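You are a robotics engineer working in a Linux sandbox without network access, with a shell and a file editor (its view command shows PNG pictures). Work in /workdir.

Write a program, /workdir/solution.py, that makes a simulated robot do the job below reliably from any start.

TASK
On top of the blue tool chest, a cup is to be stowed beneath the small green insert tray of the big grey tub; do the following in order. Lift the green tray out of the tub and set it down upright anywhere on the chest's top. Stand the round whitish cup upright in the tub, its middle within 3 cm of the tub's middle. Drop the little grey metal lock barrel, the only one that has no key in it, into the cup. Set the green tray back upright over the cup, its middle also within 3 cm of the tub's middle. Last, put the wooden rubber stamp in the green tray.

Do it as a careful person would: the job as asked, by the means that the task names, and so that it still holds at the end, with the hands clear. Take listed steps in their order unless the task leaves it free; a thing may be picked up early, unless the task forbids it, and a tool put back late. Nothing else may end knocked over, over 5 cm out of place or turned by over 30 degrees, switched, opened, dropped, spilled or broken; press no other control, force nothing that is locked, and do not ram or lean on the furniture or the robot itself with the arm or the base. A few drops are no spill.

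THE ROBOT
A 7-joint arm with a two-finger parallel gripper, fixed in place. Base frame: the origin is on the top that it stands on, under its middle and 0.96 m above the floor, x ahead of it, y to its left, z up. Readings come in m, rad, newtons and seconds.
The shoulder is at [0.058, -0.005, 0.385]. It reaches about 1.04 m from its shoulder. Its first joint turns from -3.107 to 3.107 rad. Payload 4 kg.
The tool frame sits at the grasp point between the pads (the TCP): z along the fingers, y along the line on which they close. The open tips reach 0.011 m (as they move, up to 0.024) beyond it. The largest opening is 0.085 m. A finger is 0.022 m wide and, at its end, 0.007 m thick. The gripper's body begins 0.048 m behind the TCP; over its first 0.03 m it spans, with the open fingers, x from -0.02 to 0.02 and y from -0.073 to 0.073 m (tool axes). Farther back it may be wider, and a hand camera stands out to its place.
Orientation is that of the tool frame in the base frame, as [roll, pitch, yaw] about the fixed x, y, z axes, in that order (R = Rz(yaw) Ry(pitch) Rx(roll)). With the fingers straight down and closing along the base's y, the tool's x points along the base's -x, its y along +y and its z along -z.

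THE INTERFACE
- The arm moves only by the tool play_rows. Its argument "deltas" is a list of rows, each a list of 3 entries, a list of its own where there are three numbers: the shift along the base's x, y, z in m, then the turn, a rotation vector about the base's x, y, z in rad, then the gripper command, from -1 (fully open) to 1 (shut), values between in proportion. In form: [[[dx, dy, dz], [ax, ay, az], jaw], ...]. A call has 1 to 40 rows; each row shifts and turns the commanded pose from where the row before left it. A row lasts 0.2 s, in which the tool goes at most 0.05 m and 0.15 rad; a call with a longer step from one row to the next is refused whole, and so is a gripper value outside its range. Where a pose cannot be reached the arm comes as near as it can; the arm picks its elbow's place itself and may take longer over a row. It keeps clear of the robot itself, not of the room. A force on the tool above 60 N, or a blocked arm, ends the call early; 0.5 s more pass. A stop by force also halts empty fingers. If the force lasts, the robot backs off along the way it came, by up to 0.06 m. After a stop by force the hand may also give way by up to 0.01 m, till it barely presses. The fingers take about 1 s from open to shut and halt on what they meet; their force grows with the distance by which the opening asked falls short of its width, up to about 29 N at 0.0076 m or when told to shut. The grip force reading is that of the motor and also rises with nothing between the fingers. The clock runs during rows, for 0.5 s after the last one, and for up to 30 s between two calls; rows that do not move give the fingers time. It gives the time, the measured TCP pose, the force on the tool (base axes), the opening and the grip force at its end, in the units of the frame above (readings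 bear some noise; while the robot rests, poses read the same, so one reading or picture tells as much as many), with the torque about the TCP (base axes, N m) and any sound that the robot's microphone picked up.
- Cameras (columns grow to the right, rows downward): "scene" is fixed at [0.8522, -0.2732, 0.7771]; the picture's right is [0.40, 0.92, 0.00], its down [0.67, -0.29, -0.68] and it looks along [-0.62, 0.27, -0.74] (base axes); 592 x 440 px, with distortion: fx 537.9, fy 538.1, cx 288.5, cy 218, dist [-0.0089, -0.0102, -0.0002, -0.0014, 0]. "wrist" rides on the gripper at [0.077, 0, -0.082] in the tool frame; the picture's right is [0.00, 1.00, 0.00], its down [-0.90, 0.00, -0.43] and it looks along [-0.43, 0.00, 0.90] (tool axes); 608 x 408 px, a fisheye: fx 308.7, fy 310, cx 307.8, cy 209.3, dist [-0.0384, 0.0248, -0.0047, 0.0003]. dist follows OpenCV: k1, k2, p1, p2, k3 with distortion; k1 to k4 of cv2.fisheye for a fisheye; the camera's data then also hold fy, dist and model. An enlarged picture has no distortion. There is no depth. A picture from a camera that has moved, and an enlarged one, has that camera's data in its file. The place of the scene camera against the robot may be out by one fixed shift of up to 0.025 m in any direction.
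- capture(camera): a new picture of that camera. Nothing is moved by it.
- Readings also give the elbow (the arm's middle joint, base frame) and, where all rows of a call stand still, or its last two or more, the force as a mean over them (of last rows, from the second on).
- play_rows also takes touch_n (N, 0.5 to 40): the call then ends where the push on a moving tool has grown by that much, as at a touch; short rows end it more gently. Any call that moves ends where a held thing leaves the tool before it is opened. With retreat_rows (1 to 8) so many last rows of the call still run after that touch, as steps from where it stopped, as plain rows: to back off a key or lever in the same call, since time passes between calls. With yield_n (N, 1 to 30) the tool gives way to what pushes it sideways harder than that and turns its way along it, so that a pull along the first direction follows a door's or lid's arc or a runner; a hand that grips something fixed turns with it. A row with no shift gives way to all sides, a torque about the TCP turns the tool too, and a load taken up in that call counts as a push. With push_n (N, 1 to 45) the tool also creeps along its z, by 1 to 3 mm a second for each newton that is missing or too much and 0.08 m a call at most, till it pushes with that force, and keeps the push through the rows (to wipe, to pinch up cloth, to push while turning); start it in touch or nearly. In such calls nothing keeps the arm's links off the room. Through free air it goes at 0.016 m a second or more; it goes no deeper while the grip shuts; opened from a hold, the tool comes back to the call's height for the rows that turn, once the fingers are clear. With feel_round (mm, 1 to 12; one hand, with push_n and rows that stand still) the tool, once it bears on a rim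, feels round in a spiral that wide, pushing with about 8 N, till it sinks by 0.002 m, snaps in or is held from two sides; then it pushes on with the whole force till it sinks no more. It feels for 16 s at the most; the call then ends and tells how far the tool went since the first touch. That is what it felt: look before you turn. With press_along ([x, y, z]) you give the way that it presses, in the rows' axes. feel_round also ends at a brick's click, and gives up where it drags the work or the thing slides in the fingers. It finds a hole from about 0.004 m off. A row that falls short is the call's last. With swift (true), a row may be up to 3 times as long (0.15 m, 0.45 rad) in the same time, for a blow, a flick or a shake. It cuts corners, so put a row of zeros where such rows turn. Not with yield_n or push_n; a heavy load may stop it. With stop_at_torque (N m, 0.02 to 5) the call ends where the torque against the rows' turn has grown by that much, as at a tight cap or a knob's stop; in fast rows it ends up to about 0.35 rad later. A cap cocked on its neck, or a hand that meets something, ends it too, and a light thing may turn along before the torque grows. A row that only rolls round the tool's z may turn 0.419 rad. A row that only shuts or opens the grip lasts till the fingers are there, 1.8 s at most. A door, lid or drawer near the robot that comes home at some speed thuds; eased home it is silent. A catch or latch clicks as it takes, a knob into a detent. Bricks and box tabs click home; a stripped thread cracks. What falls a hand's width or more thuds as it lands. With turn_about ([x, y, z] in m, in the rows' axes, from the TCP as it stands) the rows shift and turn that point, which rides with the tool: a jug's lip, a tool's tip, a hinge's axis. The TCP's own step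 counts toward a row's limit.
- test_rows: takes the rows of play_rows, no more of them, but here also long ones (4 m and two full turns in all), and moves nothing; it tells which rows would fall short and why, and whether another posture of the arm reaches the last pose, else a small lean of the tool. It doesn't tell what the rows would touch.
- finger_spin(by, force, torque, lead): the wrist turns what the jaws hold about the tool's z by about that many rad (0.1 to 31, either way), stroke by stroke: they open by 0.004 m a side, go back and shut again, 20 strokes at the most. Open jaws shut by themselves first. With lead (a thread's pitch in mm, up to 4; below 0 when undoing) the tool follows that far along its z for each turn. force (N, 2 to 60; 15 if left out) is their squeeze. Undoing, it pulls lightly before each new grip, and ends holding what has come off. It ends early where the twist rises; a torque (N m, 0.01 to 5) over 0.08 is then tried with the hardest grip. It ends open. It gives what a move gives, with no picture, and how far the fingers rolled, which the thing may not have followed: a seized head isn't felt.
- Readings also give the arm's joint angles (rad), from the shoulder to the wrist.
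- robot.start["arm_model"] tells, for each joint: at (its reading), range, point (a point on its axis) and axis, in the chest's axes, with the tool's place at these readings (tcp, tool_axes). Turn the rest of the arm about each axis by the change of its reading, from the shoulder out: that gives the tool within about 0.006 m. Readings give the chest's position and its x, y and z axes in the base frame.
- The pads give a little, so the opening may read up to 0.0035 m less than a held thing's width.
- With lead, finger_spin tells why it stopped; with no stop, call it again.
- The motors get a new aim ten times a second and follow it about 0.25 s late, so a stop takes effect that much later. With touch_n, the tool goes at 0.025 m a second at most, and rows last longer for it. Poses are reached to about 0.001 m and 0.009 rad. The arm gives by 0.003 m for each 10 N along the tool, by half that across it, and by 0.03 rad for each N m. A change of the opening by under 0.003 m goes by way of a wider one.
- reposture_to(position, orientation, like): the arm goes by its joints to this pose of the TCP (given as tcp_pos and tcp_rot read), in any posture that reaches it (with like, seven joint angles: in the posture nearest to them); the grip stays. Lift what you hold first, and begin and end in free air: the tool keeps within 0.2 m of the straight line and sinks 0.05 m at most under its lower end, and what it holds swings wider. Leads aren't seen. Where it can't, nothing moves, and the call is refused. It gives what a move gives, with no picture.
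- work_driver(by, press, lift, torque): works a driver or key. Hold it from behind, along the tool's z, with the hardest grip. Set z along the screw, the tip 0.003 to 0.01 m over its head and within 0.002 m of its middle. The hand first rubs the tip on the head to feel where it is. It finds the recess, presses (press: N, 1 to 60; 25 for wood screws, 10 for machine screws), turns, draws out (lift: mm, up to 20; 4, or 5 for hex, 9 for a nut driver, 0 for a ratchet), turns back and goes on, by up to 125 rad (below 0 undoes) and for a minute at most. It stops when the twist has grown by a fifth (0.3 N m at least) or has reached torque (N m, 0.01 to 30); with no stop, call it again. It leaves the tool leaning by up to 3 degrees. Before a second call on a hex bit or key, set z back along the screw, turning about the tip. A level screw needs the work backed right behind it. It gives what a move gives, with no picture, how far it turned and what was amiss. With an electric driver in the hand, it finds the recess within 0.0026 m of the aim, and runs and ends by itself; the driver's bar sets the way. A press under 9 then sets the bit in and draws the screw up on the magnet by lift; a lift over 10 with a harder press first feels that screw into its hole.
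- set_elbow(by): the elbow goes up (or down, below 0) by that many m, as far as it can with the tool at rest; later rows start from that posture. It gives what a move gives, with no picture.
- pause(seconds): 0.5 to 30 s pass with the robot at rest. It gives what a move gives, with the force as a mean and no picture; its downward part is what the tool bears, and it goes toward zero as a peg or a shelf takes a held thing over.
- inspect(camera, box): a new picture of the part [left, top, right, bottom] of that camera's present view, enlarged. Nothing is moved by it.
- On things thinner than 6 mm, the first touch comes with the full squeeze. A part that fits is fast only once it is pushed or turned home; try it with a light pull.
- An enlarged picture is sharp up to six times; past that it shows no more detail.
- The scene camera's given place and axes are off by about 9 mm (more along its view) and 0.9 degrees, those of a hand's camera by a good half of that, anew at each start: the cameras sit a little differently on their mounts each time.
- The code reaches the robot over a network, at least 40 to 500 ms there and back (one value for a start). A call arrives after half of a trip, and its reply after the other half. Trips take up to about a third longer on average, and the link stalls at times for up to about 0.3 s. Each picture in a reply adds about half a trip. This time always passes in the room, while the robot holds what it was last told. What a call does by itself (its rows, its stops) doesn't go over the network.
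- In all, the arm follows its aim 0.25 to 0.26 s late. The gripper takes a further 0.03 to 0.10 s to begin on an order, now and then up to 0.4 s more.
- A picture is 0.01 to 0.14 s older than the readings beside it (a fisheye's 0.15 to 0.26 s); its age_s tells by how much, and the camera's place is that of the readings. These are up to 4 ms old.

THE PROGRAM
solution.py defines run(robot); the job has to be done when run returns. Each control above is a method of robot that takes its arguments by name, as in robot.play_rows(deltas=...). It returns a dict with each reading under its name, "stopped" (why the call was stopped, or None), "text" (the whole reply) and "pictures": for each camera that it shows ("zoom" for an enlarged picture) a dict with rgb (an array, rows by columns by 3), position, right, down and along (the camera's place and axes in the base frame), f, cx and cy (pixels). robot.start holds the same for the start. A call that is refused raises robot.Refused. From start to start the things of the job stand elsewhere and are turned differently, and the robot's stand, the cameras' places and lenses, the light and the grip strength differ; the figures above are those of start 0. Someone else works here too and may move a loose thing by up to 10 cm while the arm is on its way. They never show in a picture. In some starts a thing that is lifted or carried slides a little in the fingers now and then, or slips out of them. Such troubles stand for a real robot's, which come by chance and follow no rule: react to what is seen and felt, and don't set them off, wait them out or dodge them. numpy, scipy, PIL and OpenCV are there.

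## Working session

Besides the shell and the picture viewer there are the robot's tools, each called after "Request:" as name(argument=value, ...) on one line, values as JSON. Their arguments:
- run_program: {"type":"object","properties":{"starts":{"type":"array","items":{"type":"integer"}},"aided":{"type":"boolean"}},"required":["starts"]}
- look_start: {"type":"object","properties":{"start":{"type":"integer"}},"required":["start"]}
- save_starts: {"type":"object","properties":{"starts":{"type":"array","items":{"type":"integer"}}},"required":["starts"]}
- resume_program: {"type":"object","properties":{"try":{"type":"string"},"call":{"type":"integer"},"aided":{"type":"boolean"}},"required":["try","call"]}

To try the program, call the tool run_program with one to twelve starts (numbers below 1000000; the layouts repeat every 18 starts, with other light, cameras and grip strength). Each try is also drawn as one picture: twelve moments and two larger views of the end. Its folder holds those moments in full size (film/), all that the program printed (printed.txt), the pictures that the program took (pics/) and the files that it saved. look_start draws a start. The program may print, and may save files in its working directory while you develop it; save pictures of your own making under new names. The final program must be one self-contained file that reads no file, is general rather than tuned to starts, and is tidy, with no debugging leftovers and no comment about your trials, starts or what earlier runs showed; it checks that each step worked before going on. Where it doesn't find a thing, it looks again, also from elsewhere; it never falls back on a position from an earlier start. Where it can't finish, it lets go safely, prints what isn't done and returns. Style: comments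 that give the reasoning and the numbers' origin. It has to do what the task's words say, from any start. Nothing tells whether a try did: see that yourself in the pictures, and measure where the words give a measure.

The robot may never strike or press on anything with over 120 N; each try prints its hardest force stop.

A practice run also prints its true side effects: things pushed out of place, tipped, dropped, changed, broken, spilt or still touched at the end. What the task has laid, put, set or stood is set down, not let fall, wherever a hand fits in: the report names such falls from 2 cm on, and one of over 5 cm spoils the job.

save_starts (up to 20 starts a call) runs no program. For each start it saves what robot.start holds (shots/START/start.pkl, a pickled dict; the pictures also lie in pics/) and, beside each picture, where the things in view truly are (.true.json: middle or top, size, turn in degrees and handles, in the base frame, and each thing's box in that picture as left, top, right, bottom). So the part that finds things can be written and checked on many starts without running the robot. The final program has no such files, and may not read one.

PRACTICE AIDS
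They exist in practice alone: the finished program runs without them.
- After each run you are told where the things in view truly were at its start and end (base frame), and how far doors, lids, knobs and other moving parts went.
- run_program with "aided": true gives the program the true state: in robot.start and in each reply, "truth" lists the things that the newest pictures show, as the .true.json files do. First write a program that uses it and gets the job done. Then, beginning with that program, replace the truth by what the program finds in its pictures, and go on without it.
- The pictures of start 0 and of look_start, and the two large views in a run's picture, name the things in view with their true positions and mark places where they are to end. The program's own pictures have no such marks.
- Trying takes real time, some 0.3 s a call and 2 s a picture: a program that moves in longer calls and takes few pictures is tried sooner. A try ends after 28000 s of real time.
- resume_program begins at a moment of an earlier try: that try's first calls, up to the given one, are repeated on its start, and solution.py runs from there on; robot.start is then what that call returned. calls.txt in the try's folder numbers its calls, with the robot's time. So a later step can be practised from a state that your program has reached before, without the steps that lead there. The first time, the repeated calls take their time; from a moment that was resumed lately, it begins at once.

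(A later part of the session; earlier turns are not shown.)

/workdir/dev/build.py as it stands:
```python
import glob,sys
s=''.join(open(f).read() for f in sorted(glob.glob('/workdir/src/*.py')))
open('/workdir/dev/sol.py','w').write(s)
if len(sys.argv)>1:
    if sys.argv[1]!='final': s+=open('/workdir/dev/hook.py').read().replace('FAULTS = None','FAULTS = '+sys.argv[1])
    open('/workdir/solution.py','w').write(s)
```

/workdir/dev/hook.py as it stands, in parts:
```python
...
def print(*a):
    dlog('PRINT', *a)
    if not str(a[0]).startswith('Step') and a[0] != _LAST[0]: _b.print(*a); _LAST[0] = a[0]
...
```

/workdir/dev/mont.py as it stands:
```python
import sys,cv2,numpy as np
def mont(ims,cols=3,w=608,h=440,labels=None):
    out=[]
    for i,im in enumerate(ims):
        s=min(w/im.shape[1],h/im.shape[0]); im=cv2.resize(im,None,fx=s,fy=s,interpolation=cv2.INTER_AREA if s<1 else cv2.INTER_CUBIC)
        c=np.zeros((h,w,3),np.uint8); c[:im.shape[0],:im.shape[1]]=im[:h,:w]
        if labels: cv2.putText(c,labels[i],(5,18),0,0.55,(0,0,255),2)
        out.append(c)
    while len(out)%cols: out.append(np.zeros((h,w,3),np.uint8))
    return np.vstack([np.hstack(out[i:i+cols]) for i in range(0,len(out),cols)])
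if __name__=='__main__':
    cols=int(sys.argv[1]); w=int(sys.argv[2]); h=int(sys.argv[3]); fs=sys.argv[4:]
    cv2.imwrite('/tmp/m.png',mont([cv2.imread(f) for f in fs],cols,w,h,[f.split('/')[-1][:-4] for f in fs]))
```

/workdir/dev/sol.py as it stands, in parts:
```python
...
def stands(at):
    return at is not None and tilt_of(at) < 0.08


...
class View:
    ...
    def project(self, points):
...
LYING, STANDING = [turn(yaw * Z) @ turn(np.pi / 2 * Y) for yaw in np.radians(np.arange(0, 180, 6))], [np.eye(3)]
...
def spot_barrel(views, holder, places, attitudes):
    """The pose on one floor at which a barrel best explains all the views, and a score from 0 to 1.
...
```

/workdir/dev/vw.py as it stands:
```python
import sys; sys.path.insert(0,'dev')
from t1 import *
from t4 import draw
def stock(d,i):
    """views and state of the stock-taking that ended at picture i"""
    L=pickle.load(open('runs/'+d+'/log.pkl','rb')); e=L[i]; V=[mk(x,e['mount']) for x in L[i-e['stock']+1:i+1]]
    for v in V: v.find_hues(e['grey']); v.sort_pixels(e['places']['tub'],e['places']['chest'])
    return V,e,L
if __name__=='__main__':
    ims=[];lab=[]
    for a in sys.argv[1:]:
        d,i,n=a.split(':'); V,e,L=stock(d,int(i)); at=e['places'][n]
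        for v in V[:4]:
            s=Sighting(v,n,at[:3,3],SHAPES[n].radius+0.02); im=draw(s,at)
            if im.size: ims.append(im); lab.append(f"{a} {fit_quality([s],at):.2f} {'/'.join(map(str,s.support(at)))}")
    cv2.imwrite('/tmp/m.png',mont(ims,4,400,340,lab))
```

View /tmp/m.png

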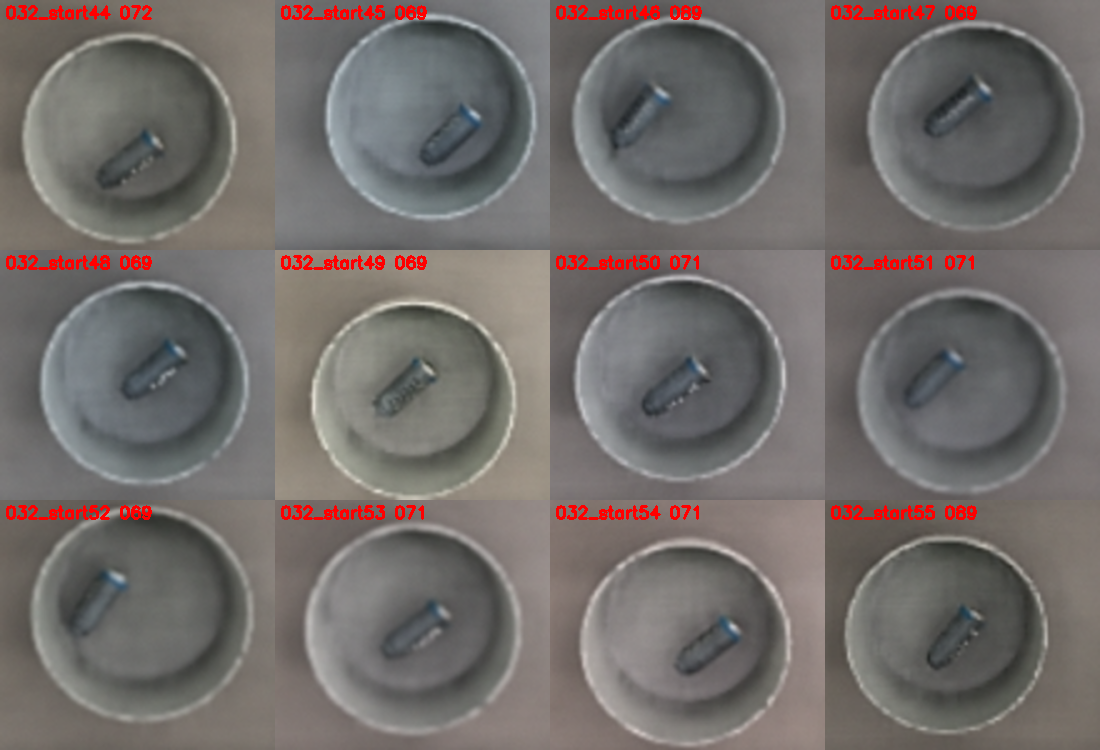

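View /workdir/runs/032_start53/film.png

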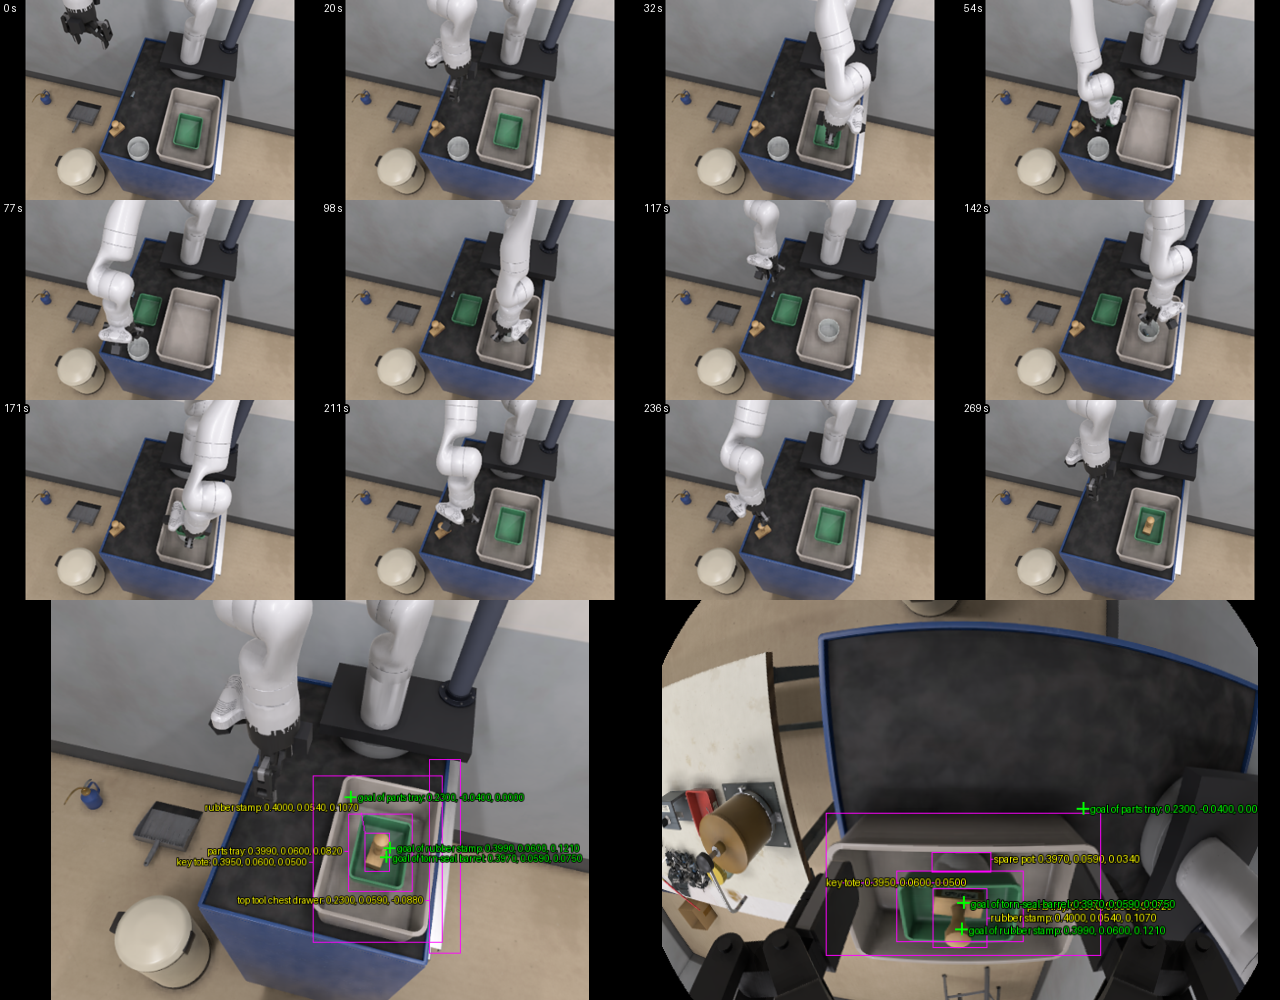

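```bash
cd /workdir && export OMP_NUM_THREADS=1 && sed -n 36,75p runs/032_start55/log.txt | cut -c1-200; cat dev/breg.py; sed -n 44,62p runs/032_start44/log.txt | cut -c1-200
```

```text
PRINT That did not work: it is no longer where it was seen.
  [15] t41.3 rows 6 tcp [0.461, 0.0613, 0.151] [-3.141, 0.003, 1.571] w 0.0302 F [-0.1, 0.2, 0.0]  
  [16] t43.8 rows 9 tcp [0.392, 0.0345, 0.2791] [-3.14, 0.003, 1.571] w 0.0852 F [-0.1, -0.4, -0.3]  
  [17] picture 6
  [18] t50.2 rows 27 tcp [0.3942, -0.1385, 0.2791] [-3.14, 0.0, -1.576] w 0.0852 F [-0.6, -0.1, -0.3]  
  [19] picture 7
    fit_tub  q 0.99
    refit_thing tray q 0.47
    refit_thing tray q 1.00
    search_thing tray q 1.00
    refit_thing cup q 0.95
    refit_thing stamp q 0.92
    spot_barrel chest q 0.68
    spot_barrel tub q 0.34
STOCK 2 views 0.9s found ['barrel', 'cup', 'stamp', 'tray'] chest
      tub [0.394, 0.06, 0.05] yaw 0 tilt 0 
      tray [0.46, 0.058, 0.022] yaw 0 tilt 0 
      cup [0.48, -0.109, 0.03] yaw -11 tilt 0 
      stamp [0.465, -0.201, 0.039] yaw 74 tilt 0 
      barrel [0.267, -0.221, 0.007] yaw 174 tilt 90 
  [20] t56.9 rows 24 tcp [0.4175, 0.0595, 0.2485] [3.142, 0.002, 0.002] w 0.0852 F [1.2, 0.1, 0.3]  
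  [21] picture 8
  [22] t60.9 rows 15 tcp [0.4362, -0.1453, 0.2491] [-3.14, -0.006, 0.001] w 0.0852 F [0.4, -0.8, 0.3]  
  [23] picture 9
    fit_tub  q 0.98
    refit_thing tray q 0.94
    refit_thing cup q 0.96
    refit_thing stamp q 0.92
    spot_barrel chest q 0.72
    spot_barrel tub q 0.23
STOCK 4 views 2.1s found ['barrel', 'cup', 'stamp', 'tray'] chest
      tub [0.394, 0.06, 0.05] yaw 0 tilt 0 
      tray [0.46, 0.058, 0.022] yaw 0 tilt 0 
      cup [0.48, -0.109, 0.03] yaw -17 tilt 0 
      stamp [0.465, -0.201, 0.039] yaw 74 tilt 0 
      barrel [0.267, -0.221, 0.007] yaw 174 tilt 90 
PRINT Step: set the tray down on the chest.
PLAN tray aside 0.2s grip [0.392, 0.057, 0.035] yaw 90 tilt 173 open 0.03 cost 0.26 goal [0.29, -0.13, 0.018] yaw -180 tilt 0 tool [0.358, -0.13, 0.031] yaw -90 tilt 173
  [25] t70.5 rows 26 tcp [0.3802, 0.0569, 0.1525] [3.018, -0.002, 1.571] w 0.0303 F [-1.0, -0.9, 0.0]  
  [26] picture 10
import sys,glob; sys.path.insert(0,'dev')
from vw import *
import collections
R=collections.defaultdict(list); t0=time.time(); n=0
for d in sorted(sum([glob.glob('runs/%s*'%a) for a in sys.argv[1:]],[])):
    d=d[5:]; L=pickle.load(open('runs/'+d+'/log.pkl','rb')); seen=collections.Counter()
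    for i,e in enumerate(L):
        if 'stock' not in e: continue
        T=[t for x in L[i-e['stock']+1:i+1] for t in x['truth'] if t['name']=='torn-seal barrel']
        if not T or e['places']['tray'][2,3]>0.07: continue
        t=T[-1]; c=np.array(t['centre']); key=(tuple(np.round(c,2)),e['stock'],tuple(np.round(e['places']['cup'][:2,3],1)))
        seen[key]+=1
        if seen[key]>1: continue
        V=[mk(x,e['mount']) for x in L[i-e['stock']+1:i+1]]; P=e['places']
        for v in V: v.find_hues(e['grey']); v.sort_pixels(P['tub'],P['chest'])
        H=[h for h in ('cup','tray','tub','chest') if h in ('tub','chest') or stands(P[h])]
        true=[h for h in H if lies_over(c,h,P)][0]; n+=1
        for h in H:
            at,q=spot_barrel(V,h,P,LYING+STANDING)
            if h!=true: R['false '+h].append((round(q,2),f'{d}:{i}')); continue
            R[h].append((round(q,2),f'{d}:{i}'))
            up=t['tilt']<20 or t['tilt']>160
            err=np.round((at[:3,3]-c)*1000).astype(int).tolist() if at is not None else None
            if at is None or q<0.35 or max(map(abs,err))>4 or up!=stands(at) or up: print(f'{d}:{i}',len(V),h,'q %.2f'%q,err,'up',up,at is not None and stands(at),flush=True)
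for k,a in sorted(R.items()):
    a.sort(reverse=k.startswith('false')); print(k,len(a),'med',a[len(a)//2][0],a[:3])
print((time.time()-t0)/n,'s each')
  [18] t58.7 rows 31 T tcp [0.3687, -0.1802, 0.0311] [-3.028, 0.0, 1.576] w 0.0031 F [0.2, -0.3, 0.6] stopped in row 28: the force on the tool changed by as much as was asked; the commanded pose now l
  [19] t61.3 rows 7 tcp [0.3679, -0.1798, 0.031] [-3.028, -0.002, 1.574] w 0.0301 F [-0.2, -0.1, -0.3]  
  [20] t63.3 rows 6 tcp [0.3812, -0.1799, 0.1493] [-3.028, 0.0, 1.574] w 0.0301 F [-0.7, -0.9, 0.3]  
  [21] t70.8 rows 30 tcp [0.3973, -0.1906, 0.2791] [3.14, -0.007, -1.569] w 0.0852 F [-0.7, -0.4, 0.4]  
  [22] picture 6
  [23] t77.4 rows 27 tcp [0.3961, -0.0194, 0.2793] [-3.139, 0.006, 1.569] w 0.0852 F [0.7, 0.5, 0.2]  
  [24] picture 7
    fit_tub  q 0.97
    refit_thing tray q 0.84
    refit_thing cup q 0.79
    search_thing cup q 0.78
    refit_thing stamp q 0.89
    spot_barrel chest q 0.63
STOCK 2 views 1.6s found ['barrel', 'cup', 'stamp', 'tray'] chest
      tub [0.396, 0.008, 0.05] yaw 0 tilt 0 
      tray [0.303, -0.183, 0.018] yaw 0 tilt 0 
      cup [0.482, -0.162, 0.03] yaw -17 tilt 0 
      stamp [0.533, -0.261, 0.039] yaw 122 tilt 0 
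      barrel [0.269, -0.273, 0.007] yaw 174 tilt 90 
```

```bash
cd /workdir && export OMP_NUM_THREADS=1 && python3 - <<'E'
import sys; sys.path.insert(0,'dev')
from vw import *
V,e,L=stock('032_start55',7)
at,q=spot_barrel(V,'tub',e['places'],LYING+STANDING); print(at[:3,3],q,stands(at))
ims=[];lab=[]
for v in V:
    im=np.ascontiguousarray(v.picture['rgb'][...,::-1]).copy()
    p=v.project(at[:3,3][None])[0]; cv2.circle(im,tuple(int(x) for x in p),18,(0,0,255),1)
    ims.append(im); lab.append('')
cv2.imwrite('/tmp/m.png',mont(ims,2,760,510,lab))
E
```

```text
[ 0.50819024 -0.0153114   0.011     ] 0.3400084674358368 False
```

View /tmp/m.png

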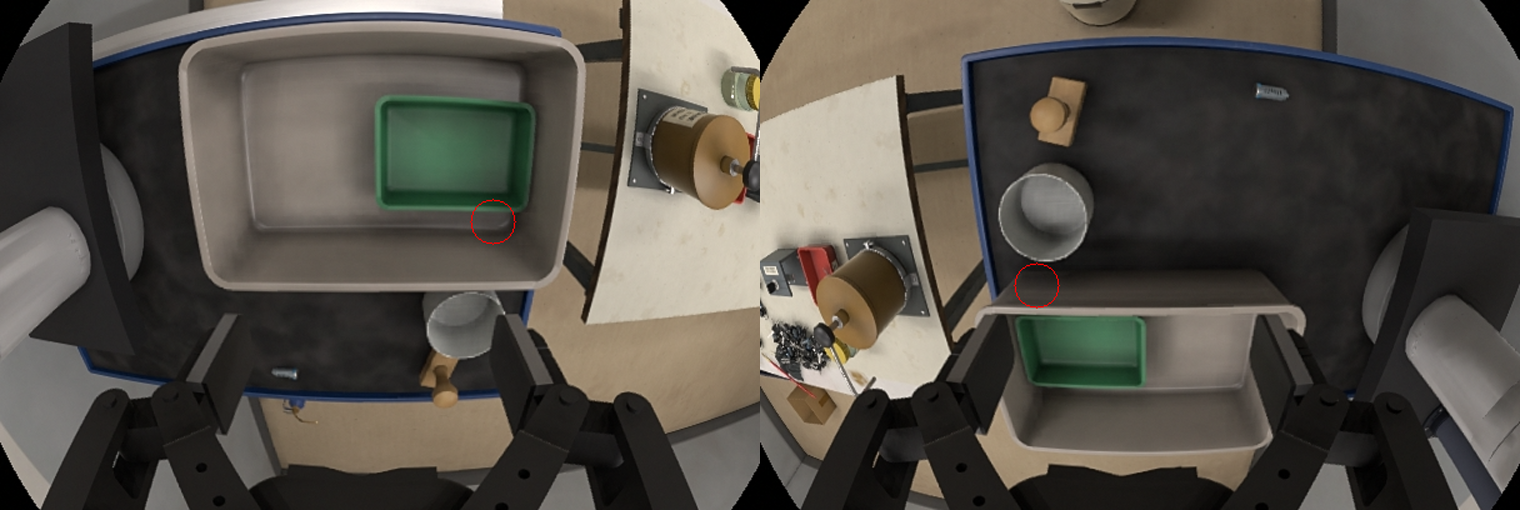

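```bash
cd /workdir && python3 dev/build.py && awk 'length>120{print FILENAME": "FNR": "length}' dev/sol.py; python3 -m pyflakes dev/sol.py 2>&1 | head; python3 - <<'E'
import ast,re,collections
s=open('/workdir/dev/sol.py').read(); t=ast.parse(s)
names=[]
for n in ast.walk(t):
    if isinstance(n,(ast.FunctionDef,ast.ClassDef)): names.append(n.name)
    if isinstance(n,ast.Name) and isinstance(n.ctx,ast.Store) and n.id.isupper(): names.append(n.id)
    if isinstance(n,ast.Attribute) and isinstance(n.ctx,ast.Store): names.append(n.attr)
for k in sorted(set(names)):
    if len(re.findall(r'\b'+k+r'\b',s))<2: print('once:',k)
for f in ast.walk(t):
    if isinstance(f,ast.FunctionDef):
        st={n.id for n in ast.walk(f) if isinstance(n,ast.Name) and isinstance(n.ctx,ast.Store)}|{a.arg for a in f.args.args}
        ld={n.id for n in ast.walk(f) if isinstance(n,ast.Name) and isinstance(n.ctx,ast.Load)}
        u=st-ld-{'_','self'}
        if u: print(f.name,'unused',u)
print(re.findall(r'(?i).*\b(?:trial|start \d|earlier run|runs|debug|truth|open\().*',s))
E
```

```text
python3.13: No module named pyflakes
tray_pinches unused {'walls'}
cup_pinches unused {'walls'}
into_cup unused {'name'}
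[]
```

Request:
run_program(starts=[56,57,58,59,60,61,62,63,64,65,66,67], aided=false)

```text
start 56: the program ran to its end; ended at 229 s after 84 calls; force stops 0; side effects: none; picture: runs/033_start56/film.png
truly, at the start (base frame, m): parts tray middle [0.395, 0.06, 0.022], turned 180.0 degrees; tool chest top top [0.23, -0.04, 0.0], turned 180.0 degrees; spare pot middle [0.48, -0.11, 0.03], turned 180.0 degrees; key tote top [0.395, 0.06, 0.004], turned -90.0 degrees; torn-seal barrel middle [0.267, -0.221, 0.006], turned 177.0 degrees; rubber stamp middle [0.522, -0.207, 0.039], turned -106.0 degrees
truly, at the end (base frame, m): parts tray middle [0.393, 0.057, 0.082], turned -179.0 degrees; tool chest top top [0.23, -0.04, 0.0], turned 180.0 degrees; spare pot middle [0.394, 0.056, 0.034], turned -114.0 degrees; rubber stamp middle [0.39, 0.054, 0.107], turned -58.0 degrees; key tote middle [0.395, 0.06, 0.05], turned -90.0 degrees
truly, parts that move: top tool chest drawer slides from 0 (shut) to 375 (open) mm: 0 at the start, 0 to 0 on the way, 0 at the end; second tool chest drawer slides from 0 (shut) to 375 (open) mm: 0 at the start, 0 to 0 on the way, 0 at the end; third tool chest drawer slides from 0 (shut) to 375 (open) mm: 0 at the start, 0 to 0 on the way, 0 at the end; grease pump slides from 0 (shut) to 22 (open) mm: -0 at the start, -0 to -0 on the way, -0 at the end
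Done: the cup with the barrel is under the tray, and the stamp is in the tray.

start 57: the program ran to its end; ended at 245 s after 83 calls; force stops 0; side effects: none; picture: runs/033_start57/film.png
truly, at the start (base frame, m): parts tray middle [0.395, 0.01, 0.022], turned 180.0 degrees; tool chest top top [0.23, -0.09, 0.0], turned 180.0 degrees; spare pot middle [0.48, -0.16, 0.03], turned 180.0 degrees; key tote top [0.395, 0.01, 0.004], turned -90.0 degrees; torn-seal barrel middle [0.267, -0.271, 0.006], turned 177.0 degrees; rubber stamp middle [0.469, -0.283, 0.039], turned 153.0 degrees; key tote middle [0.395, 0.01, 0.05], turned -90.0 degrees
truly, at the end (base frame, m): parts tray middle [0.395, 0.012, 0.082], turned 180.0 degrees; tool chest top top [0.23, -0.09, 0.0], turned 180.0 degrees; spare pot middle [0.393, 0.007, 0.034], turned 145.0 degrees; rubber stamp middle [0.396, 0.01, 0.107], turned 180.0 degrees; key tote middle [0.395, 0.01, 0.05], turned -90.0 degrees; top tool chest drawer middle [0.23, 0.009, -0.088], slid to 0.0 (shut 0.0, open 0.375)
truly, parts that move: top tool chest drawer slides from 0 (shut) to 375 (open) mm: 0 at the start, 0 to 0 on the way, 0 at the end; grease pump slides from 0 (shut) to 22 (open) mm: -0 at the start, -0 to -0 on the way, -0 at the end
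Done: the cup with the barrel is under the tray, and the stamp is in the tray.

start 58: the program ran to its end; ended at 250 s after 83 calls; force stops 0; side effects: none; picture: runs/033_start58/film.png
truly, at the start (base frame, m): parts tray middle [0.395, 0.06, 0.022], turned 180.0 degrees; tool chest top top [0.23, -0.04, 0.0], turned 180.0 degrees; spare pot middle [0.48, -0.11, 0.03], turned 180.0 degrees; key tote top [0.395, 0.06, 0.004], turned -90.0 degrees; torn-seal barrel middle [0.267, -0.221, 0.006], turned 177.0 degrees; rubber stamp middle [0.471, -0.216, 0.039], turned -161.0 degrees; key tote middle [0.395, 0.06, 0.05], turned -90.0 degrees
truly, at the end (base frame, m): parts tray middle [0.395, 0.064, 0.082], turned 180.0 degrees; tool chest top top [0.23, -0.04, 0.0], turned 180.0 degrees; spare pot middle [0.396, 0.062, 0.034], turned -154.0 degrees; rubber stamp middle [0.397, 0.061, 0.107], turned -120.0 degrees; key tote middle [0.395, 0.06, 0.05], turned -90.0 degrees; top tool chest drawer middle [0.23, 0.059, -0.088], slid to 0.0 (shut 0.0, open 0.375)
truly, parts that move: top tool chest drawer slides from 0 (shut) to 375 (open) mm: 0 at the start, 0 to 0 on the way, 0 at the end; second tool chest drawer slides from 0 (shut) to 375 (open) mm: 0 at the start, 0 to 0 on the way, 0 at the end; third tool chest drawer slides from 0 (shut) to 375 (open) mm: 0 at the start, 0 to 0 on the way, 0 at the end; grease pump slides from 0 (shut) to 22 (open) mm: -0 at the start, -0 to -0 on the way, -0 at the end
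Done: the cup with the barrel is under the tray, and the stamp is in the tray.

start 59: the program ran to its end; ended at 228 s after 83 calls; force stops 0; side effects: none; picture: runs/033_start59/film.png
truly, at the start (base frame, m): parts tray middle [0.395, 0.06, 0.022], turned 180.0 degrees; tool chest top top [0.23, -0.04, 0.0], turned 180.0 degrees; spare pot middle [0.52, -0.118, 0.03], turned -10.0 degrees; key tote top [0.395, 0.06, 0.004], turned -90.0 degrees; torn-seal barrel middle [0.267, -0.221, 0.006], turned 177.0 degrees; rubber stamp middle [0.522, -0.198, 0.039], turned 8.0 degrees; key tote middle [0.395, 0.06, 0.05], turned -90.0 degrees
truly, at the end (base frame, m): parts tray middle [0.397, 0.06, 0.082], turned -180.0 degrees; tool chest top top [0.23, -0.04, 0.0], turned 180.0 degrees; spare pot middle [0.396, 0.061, 0.034], turned 3.0 degrees; rubber stamp middle [0.393, 0.06, 0.107], turned 29.0 degrees; key tote middle [0.395, 0.06, 0.05], turned -90.0 degrees
truly, parts that move: top tool chest drawer slides from 0 (shut) to 375 (open) mm: 0 at the start, 0 to 0 on the way, 0 at the end; grease pump slides from 0 (shut) to 22 (open) mm: -0 at the start, -0 to -0 on the way, -0 at the end
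Done: the cup with the barrel is under the tray, and the stamp is in the tray.

start 60: the program ran to its end; ended at 257 s after 84 calls; force stops 0; side effects: none; picture: runs/033_start60/film.png
truly, at the start (base frame, m): parts tray middle [0.395, 0.11, 0.022], turned 180.0 degrees; tool chest top top [0.23, 0.01, 0.0], turned 180.0 degrees; spare pot middle [0.48, -0.06, 0.03], turned 180.0 degrees; key tote top [0.395, 0.11, 0.004], turned -90.0 degrees; torn-seal barrel middle [0.267, -0.171, 0.006], turned 177.0 degrees; rubber stamp middle [0.465, -0.174, 0.039], turned 128.0 degrees; key tote middle [0.395, 0.11, 0.05], turned -90.0 degrees; top tool chest drawer middle [0.23, 0.109, -0.088], slid to 0.0 (shut 0.0, open 0.375)
truly, at the end (base frame, m): parts tray middle [0.395, 0.103, 0.082], turned -180.0 degrees; tool chest top top [0.23, 0.01, 0.0], turned 180.0 degrees; spare pot middle [0.395, 0.106, 0.034], turned -113.0 degrees; rubber stamp middle [0.397, 0.102, 0.107], turned 179.0 degrees; key tote middle [0.395, 0.11, 0.05], turned -90.0 degrees
truly, parts that move: top tool chest drawer slides from 0 (shut) to 375 (open) mm: 0 at the start, 0 to 0 on the way, 0 at the end; second tool chest drawer slides from 0 (shut) to 375 (open) mm: 0 at the start, 0 to 0 on the way, 0 at the end; third tool chest drawer slides from 0 (shut) to 375 (open) mm: 0 at the start, 0 to 0 on the way, 0 at the end; grease pump slides from 0 (shut) to 22 (open) mm: -0 at the start, -0 to -0 on the way, -0 at the end
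Done: the cup with the barrel is under the tray, and the stamp is in the tray.

start 61: the program ran to its end; ended at 272 s after 98 calls; force stops 0; side effects: none; picture: runs/033_start61/film.png
truly, at the start (base frame, m): parts tray middle [0.395, 0.06, 0.022], turned 180.0 degrees; tool chest top top [0.23, -0.04, 0.0], turned 180.0 degrees; spare pot middle [0.48, -0.11, 0.03], turned 180.0 degrees; key tote top [0.395, 0.06, 0.004], turned -90.0 degrees; torn-seal barrel middle [0.267, -0.221, 0.006], turned 177.0 degrees; rubber stamp middle [0.513, -0.202, 0.039], turned 59.0 degrees; key tote middle [0.395, 0.06, 0.05], turned -90.0 degrees
truly, at the end (base frame, m): parts tray middle [0.396, 0.055, 0.082], turned -178.0 degrees; tool chest top top [0.23, -0.04, 0.0], turned 180.0 degrees; spare pot middle [0.397, 0.059, 0.034], turned -100.0 degrees; rubber stamp middle [0.395, 0.056, 0.107], turned 91.0 degrees; key tote middle [0.395, 0.06, 0.05], turned -90.0 degrees
truly, parts that move: top tool chest drawer slides from 0 (shut) to 375 (open) mm: 0 at the start, 0 to 0 on the way, 0 at the end; grease pump slides from 0 (shut) to 22 (open) mm: -0 at the start, -0 to -0 on the way, -0 at the end
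First the barrel is set aside.
Done: the cup with the barrel is under the tray, and the stamp is in the tray.

start 62: the program ran to its end; ended at 299 s after 97 calls; force stops 0; side effects: none; picture: runs/033_start62/film.png
truly, at the start (base frame, m): parts tray middle [0.395, 0.01, 0.022], turned 180.0 degrees; tool chest top top [0.23, -0.09, 0.0], turned 180.0 degrees; spare pot middle [0.48, -0.16, 0.03], turned 180.0 degrees; key tote top [0.395, 0.01, 0.004], turned -90.0 degrees; torn-seal barrel middle [0.267, -0.271, 0.006], turned 177.0 degrees; rubber stamp middle [0.53, -0.26, 0.039], turned -60.0 degrees; key tote middle [0.395, 0.01, 0.05], turned -90.0 degrees
truly, at the end (base frame, m): parts tray middle [0.396, 0.01, 0.082], turned -180.0 degrees; tool chest top top [0.23, -0.09, 0.0], turned 180.0 degrees; spare pot middle [0.395, 0.01, 0.034], turned 149.0 degrees; rubber stamp middle [0.397, 0.008, 0.107], turned -34.0 degrees; key tote middle [0.395, 0.01, 0.05], turned -90.0 degrees
truly, parts that move: top tool chest drawer slides from 0 (shut) to 375 (open) mm: 0 at the start, 0 to 0 on the way, 0 at the end; grease pump slides from 0 (shut) to 22 (open) mm: -0 at the start, -0 to -0 on the way, -0 at the end
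That did not work: it has been moved.
Done: the cup with the barrel is under the tray, and the stamp is in the tray.

start 63: the program ran to its end; ended at 237 s after 84 calls; force stops 0; side effects: none; picture: runs/033_start63/film.png
truly, at the start (base frame, m): parts tray middle [0.395, 0.06, 0.022], turned 180.0 degrees; tool chest top top [0.23, -0.04, 0.0], turned 180.0 degrees; spare pot middle [0.48, -0.11, 0.03], turned 180.0 degrees; key tote top [0.395, 0.06, 0.004], turned -90.0 degrees; torn-seal barrel middle [0.267, -0.221, 0.006], turned 177.0 degrees; rubber stamp middle [0.476, -0.198, 0.039], turned 102.0 degrees
truly, at the end (base frame, m): parts tray middle [0.398, 0.056, 0.082], turned 180.0 degrees; tool chest top top [0.23, -0.04, 0.0], turned 180.0 degrees; spare pot middle [0.397, 0.056, 0.034], turned -163.0 degrees; rubber stamp middle [0.397, 0.056, 0.107], turned 149.0 degrees; key tote middle [0.395, 0.06, 0.05], turned -90.0 degrees; top tool chest drawer middle [0.23, 0.059, -0.088], slid to 0.0 (shut 0.0, open 0.375)
truly, parts that move: top tool chest drawer slides from 0 (shut) to 375 (open) mm: 0 at the start, 0 to 0 on the way, 0 at the end; second tool chest drawer slides from 0 (shut) to 375 (open) mm: 0 at the start, 0 to 0 on the way, 0 at the end; third tool chest drawer slides from 0 (shut) to 375 (open) mm: 0 at the start, 0 to 0 on the way, 0 at the end; grease pump slides from 0 (shut) to 22 (open) mm: -0 at the start, -0 to -0 on the way, -0 at the end
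Done: the cup with the barrel is under the tray, and the stamp is in the tray.

start 64: the program ran to its end; ended at 246 s after 83 calls; force stops 0; side effects: none; picture: runs/033_start64/film.png
truly, at the start (base frame, m): parts tray middle [0.395, 0.01, 0.022], turned 180.0 degrees; tool chest top top [0.23, -0.09, 0.0], turned 180.0 degrees; spare pot middle [0.492, -0.159, 0.03], turned 97.0 degrees; key tote top [0.395, 0.01, 0.004], turned -90.0 degrees; torn-seal barrel middle [0.267, -0.271, 0.006], turned 177.0 degrees; rubber stamp middle [0.5, -0.26, 0.039], turned 180.0 degrees; key tote middle [0.395, 0.01, 0.05], turned -90.0 degrees
truly, at the end (base frame, m): parts tray middle [0.392, 0.011, 0.082], turned -180.0 degrees; tool chest top top [0.23, -0.09, 0.0], turned 180.0 degrees; spare pot middle [0.393, 0.009, 0.034], turned 107.0 degrees; rubber stamp middle [0.392, 0.007, 0.107], turned -149.0 degrees; key tote middle [0.395, 0.01, 0.05], turned -90.0 degrees; top tool chest drawer middle [0.23, 0.009, -0.088], slid to 0.0 (shut 0.0, open 0.375)
truly, parts that move: top tool chest drawer slides from 0 (shut) to 375 (open) mm: 0 at the start, 0 to 0 on the way, 0 at the end; grease pump slides from 0 (shut) to 22 (open) mm: -0 at the start, -0 to -0 on the way, -0 at the end
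Done: the cup with the barrel is under the tray, and the stamp is in the tray.

start 65: the program ran to its end; ended at 235 s after 83 calls; force stops 0; side effects: none; picture: runs/033_start65/film.png
truly, at the start (base frame, m): parts tray middle [0.395, 0.11, 0.022], turned 180.0 degrees; tool chest top top [0.23, 0.01, 0.0], turned 180.0 degrees; spare pot middle [0.507, -0.058, 0.03], turned 32.0 degrees; key tote top [0.395, 0.11, 0.004], turned -90.0 degrees; torn-seal barrel middle [0.267, -0.171, 0.006], turned 177.0 degrees; rubber stamp middle [0.481, -0.17, 0.039], turned 57.0 degrees; key tote middle [0.395, 0.11, 0.05], turned -90.0 degrees
truly, at the end (base frame, m): parts tray middle [0.396, 0.108, 0.082], turned -180.0 degrees; tool chest top top [0.23, 0.01, 0.0], turned 180.0 degrees; spare pot middle [0.396, 0.107, 0.034], turned 82.0 degrees; rubber stamp middle [0.397, 0.107, 0.107], turned 91.0 degrees; key tote middle [0.395, 0.11, 0.05], turned -90.0 degrees; top tool chest drawer middle [0.23, 0.109, -0.088], slid to 0.0 (shut 0.0, open 0.375)
truly, parts that move: top tool chest drawer slides from 0 (shut) to 375 (open) mm: 0 at the start, 0 to 0 on the way, 0 at the end; second tool chest drawer slides from 0 (shut) to 375 (open) mm: 0 at the start, 0 to 0 on the way, 0 at the end; third tool chest drawer slides from 0 (shut) to 375 (open) mm: 0 at the start, 0 to 0 on the way, 0 at the end; grease pump slides from 0 (shut) to 22 (open) mm: -0 at the start, -0 to -0 on the way, -0 at the end
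Done: the cup with the barrel is under the tray, and the stamp is in the tray.

start 66: the program ran to its end; ended at 229 s after 84 calls; force stops 0; side effects: none; picture: runs/033_start66/film.png
truly, at the start (base frame, m): parts tray middle [0.395, 0.06, 0.022], turned 180.0 degrees; tool chest top top [0.23, -0.04, 0.0], turned 180.0 degrees; spare pot middle [0.52, -0.124, 0.03], turned 95.0 degrees; key tote top [0.395, 0.06, 0.004], turned -90.0 degrees; torn-seal barrel middle [0.267, -0.221, 0.006], turned 177.0 degrees; rubber stamp middle [0.428, -0.229, 0.039], turned -4.0 degrees
truly, at the end (base frame, m): parts tray middle [0.398, 0.06, 0.082], turned -180.0 degrees; tool chest top top [0.23, -0.04, 0.0], turned 180.0 degrees; spare pot middle [0.397, 0.058, 0.034], turned 157.0 degrees; rubber stamp middle [0.397, 0.06, 0.107], turned 30.0 degrees; key tote middle [0.395, 0.06, 0.05], turned -90.0 degrees; top tool chest drawer middle [0.23, 0.059, -0.088], slid to 0.0 (shut 0.0, open 0.375)
truly, parts that move: top tool chest drawer slides from 0 (shut) to 375 (open) mm: 0 at the start, 0 to 0 on the way, 0 at the end; second tool chest drawer slides from 0 (shut) to 375 (open) mm: 0 at the start, 0 to 0 on the way, 0 at the end; third tool chest drawer slides from 0 (shut) to 375 (open) mm: 0 at the start, 0 to 0 on the way, 0 at the end; grease pump slides from 0 (shut) to 22 (open) mm: -0 at the start, -0 to -0 on the way, -0 at the end
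Done: the cup with the barrel is under the tray, and the stamp is in the tray.

start 67: the program ran to its end; ended at 243 s after 84 calls; force stops 0; side effects: none; picture: runs/033_start67/film.png
truly, at the start (base frame, m): parts tray middle [0.395, 0.06, 0.022], turned 180.0 degrees; tool chest top top [0.23, -0.04, 0.0], turned 180.0 degrees; spare pot middle [0.5, -0.108, 0.03], turned 117.0 degrees; key tote top [0.395, 0.06, 0.004], turned -90.0 degrees; torn-seal barrel middle [0.267, -0.221, 0.006], turned 177.0 degrees; rubber stamp middle [0.42, -0.239, 0.039], turned 0.0 degrees
truly, at the end (base frame, m): parts tray middle [0.39, 0.059, 0.082], turned -180.0 degrees; tool chest top top [0.23, -0.04, 0.0], turned 180.0 degrees; spare pot middle [0.393, 0.056, 0.034], turned -164.0 degrees; rubber stamp middle [0.392, 0.058, 0.107], turned 29.0 degrees; key tote middle [0.395, 0.06, 0.05], turned -90.0 degrees; top tool chest drawer middle [0.23, 0.059, -0.088], slid to 0.0 (shut 0.0, open 0.375)
truly, parts that move: top tool chest drawer slides from 0 (shut) to 375 (open) mm: 0 at the start, 0 to 0 on the way, 0 at the end; second tool chest drawer slides from 0 (shut) to 375 (open) mm: 0 at the start, 0 to 0 on the way, 0 at the end; third tool chest drawer slides from 0 (shut) to 375 (open) mm: 0 at the start, 0 to 0 on the way, 0 at the end; grease pump slides from 0 (shut) to 22 (open) mm: -0 at the start, -0 to -0 on the way, -0 at the end; fourth tool chest drawer slides from 0 (shut) to 375 (open) mm: 0 at the start, 0 to 0 on the way, 0 at the end
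Done: the cup with the barrel is under the tray, and the stamp is in the tray.
```

```bash
cd /workdir && export OMP_NUM_THREADS=1 && ls runs | tail -13 && python3 dev/cups.py 033; grep -n -B22 -A8 "barrel is set aside" runs/033_start61/log.txt | cut -c1-210; echo; grep -n -B4 -A1 "did not work" runs/033_start62/log.txt | cut -c1-200
```

```text
032_start55
033_start56
033_start57
033_start58
033_start59
033_start60
033_start61
033_start62
033_start63
033_start64
033_start65
033_start66
033_start67
70-  [31] t91.4 rows 17 tcp [0.4289, 0.0397, 0.1182] [3.141, -0.001, 1.053] w 0.0052 F [-0.1, 0.2, -1.0]  
71-  [32] t95.7 rows 21 T tcp [0.4299, 0.0393, 0.0569] [3.141, 0.0, 1.053] w 0.0047 F [-0.5, 0.8, -0.1] stopped in row 18: the force on the tool changed by as much as was asked; the commanded pose now lies on t
72-  [33] t98.1 rows 7 tcp [0.4299, 0.0393, 0.0569] [3.141, -0.001, 1.053] w 0.0299 F [-0.1, 0.6, -0.8]  
73-  [34] t100.0 rows 6 tcp [0.4302, 0.0386, 0.1506] [3.141, -0.001, 1.053] w 0.0299 F [-0.1, -0.5, -0.2]  
74-  [35] t102.7 rows 10 tcp [0.3948, 0.0322, 0.2805] [3.138, -0.004, 1.565] w 0.085 F [-0.2, -0.3, -0.5]  
75-  [36] picture 10
76-  [37] t109.0 rows 27 tcp [0.3961, -0.1416, 0.2797] [-3.139, 0.002, -1.569] w 0.085 F [-1.4, 0.0, 0.4]  
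77-  [38] picture 11
78-    fit_tub  q 0.97
79-    refit_thing tray q 0.98
80-    refit_thing cup q 0.97
81-    refit_thing stamp q 0.98
82-    spot_barrel chest q 0.57
83-STOCK 2 views 0.5s found ['barrel', 'cup', 'stamp', 'tray'] chest
84-      tub [0.395, 0.059, 0.05] yaw 0 tilt 0 
85-      tray [0.29, -0.132, 0.025] yaw -179 tilt 4 
86-      cup [0.398, 0.058, 0.034] yaw 66 tilt 0 
87-      stamp [0.515, -0.202, 0.039] yaw 58 tilt 0 
88-      barrel [0.269, -0.222, 0.007] yaw 174 tilt 90 
89-PRINT Step: drop the barrel into the cup.
90-PLAN barrel into_cup 3.1s None
91-PLAN barrel aside 0.6s grip [0.269, -0.222, 0.024] yaw -90 tilt 180 open 0.05231966308631816 cost 4.06 goal [0.41, -0.21, 0.007] yaw 174 tilt 90 tool [0.41, -0.21, 0.024] yaw -90 tilt 180
92:PRINT First the barrel is set aside.
93-  [40] t117.2 rows 12 tcp [0.2676, -0.2215, 0.1487] [-3.139, 0.002, -1.569] w 0.0525 F [0.2, -0.6, 0.3]  
94-  [41] picture 12
95-    spot_barrel chest q 0.59
96-CHECK barrel moved 3.8 [0.269, -0.22, 0.007] yaw 0 tilt 90 
97-  [42] t123.9 rows 28 T tcp [0.2681, -0.2216, 0.0482] [-3.139, 0.003, -1.569] w 0.0525 F [-0.2, 0.2, 0.2]  
98-  [43] picture 13
99-    spot_barrel chest q 0.56
100-CHECK barrel moved 2.8 [0.269, -0.221, 0.007] yaw 174 tilt 90 

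36-  [12] t40.9 rows 21 T tcp [0.4642, 0.0079, 0.075] [-3.141, -0.007, 1.569] w 0.0303 F [0.7, 1.1, 0.3]  
37-  [13] picture 5
38-    refit_thing tray q 0.76
39-CHECK tray moved 66.8 [0.334, -0.016, 0.022] yaw 2 tilt 0 
40:PRINT That did not work: it has been moved.
41-  [14] t43.4 rows 5 tcp [0.4638, 0.0073, 0.1501] [3.14, -0.007, 1.569] w 0.0303 F [-0.4, -0.3, -0.3]  
```

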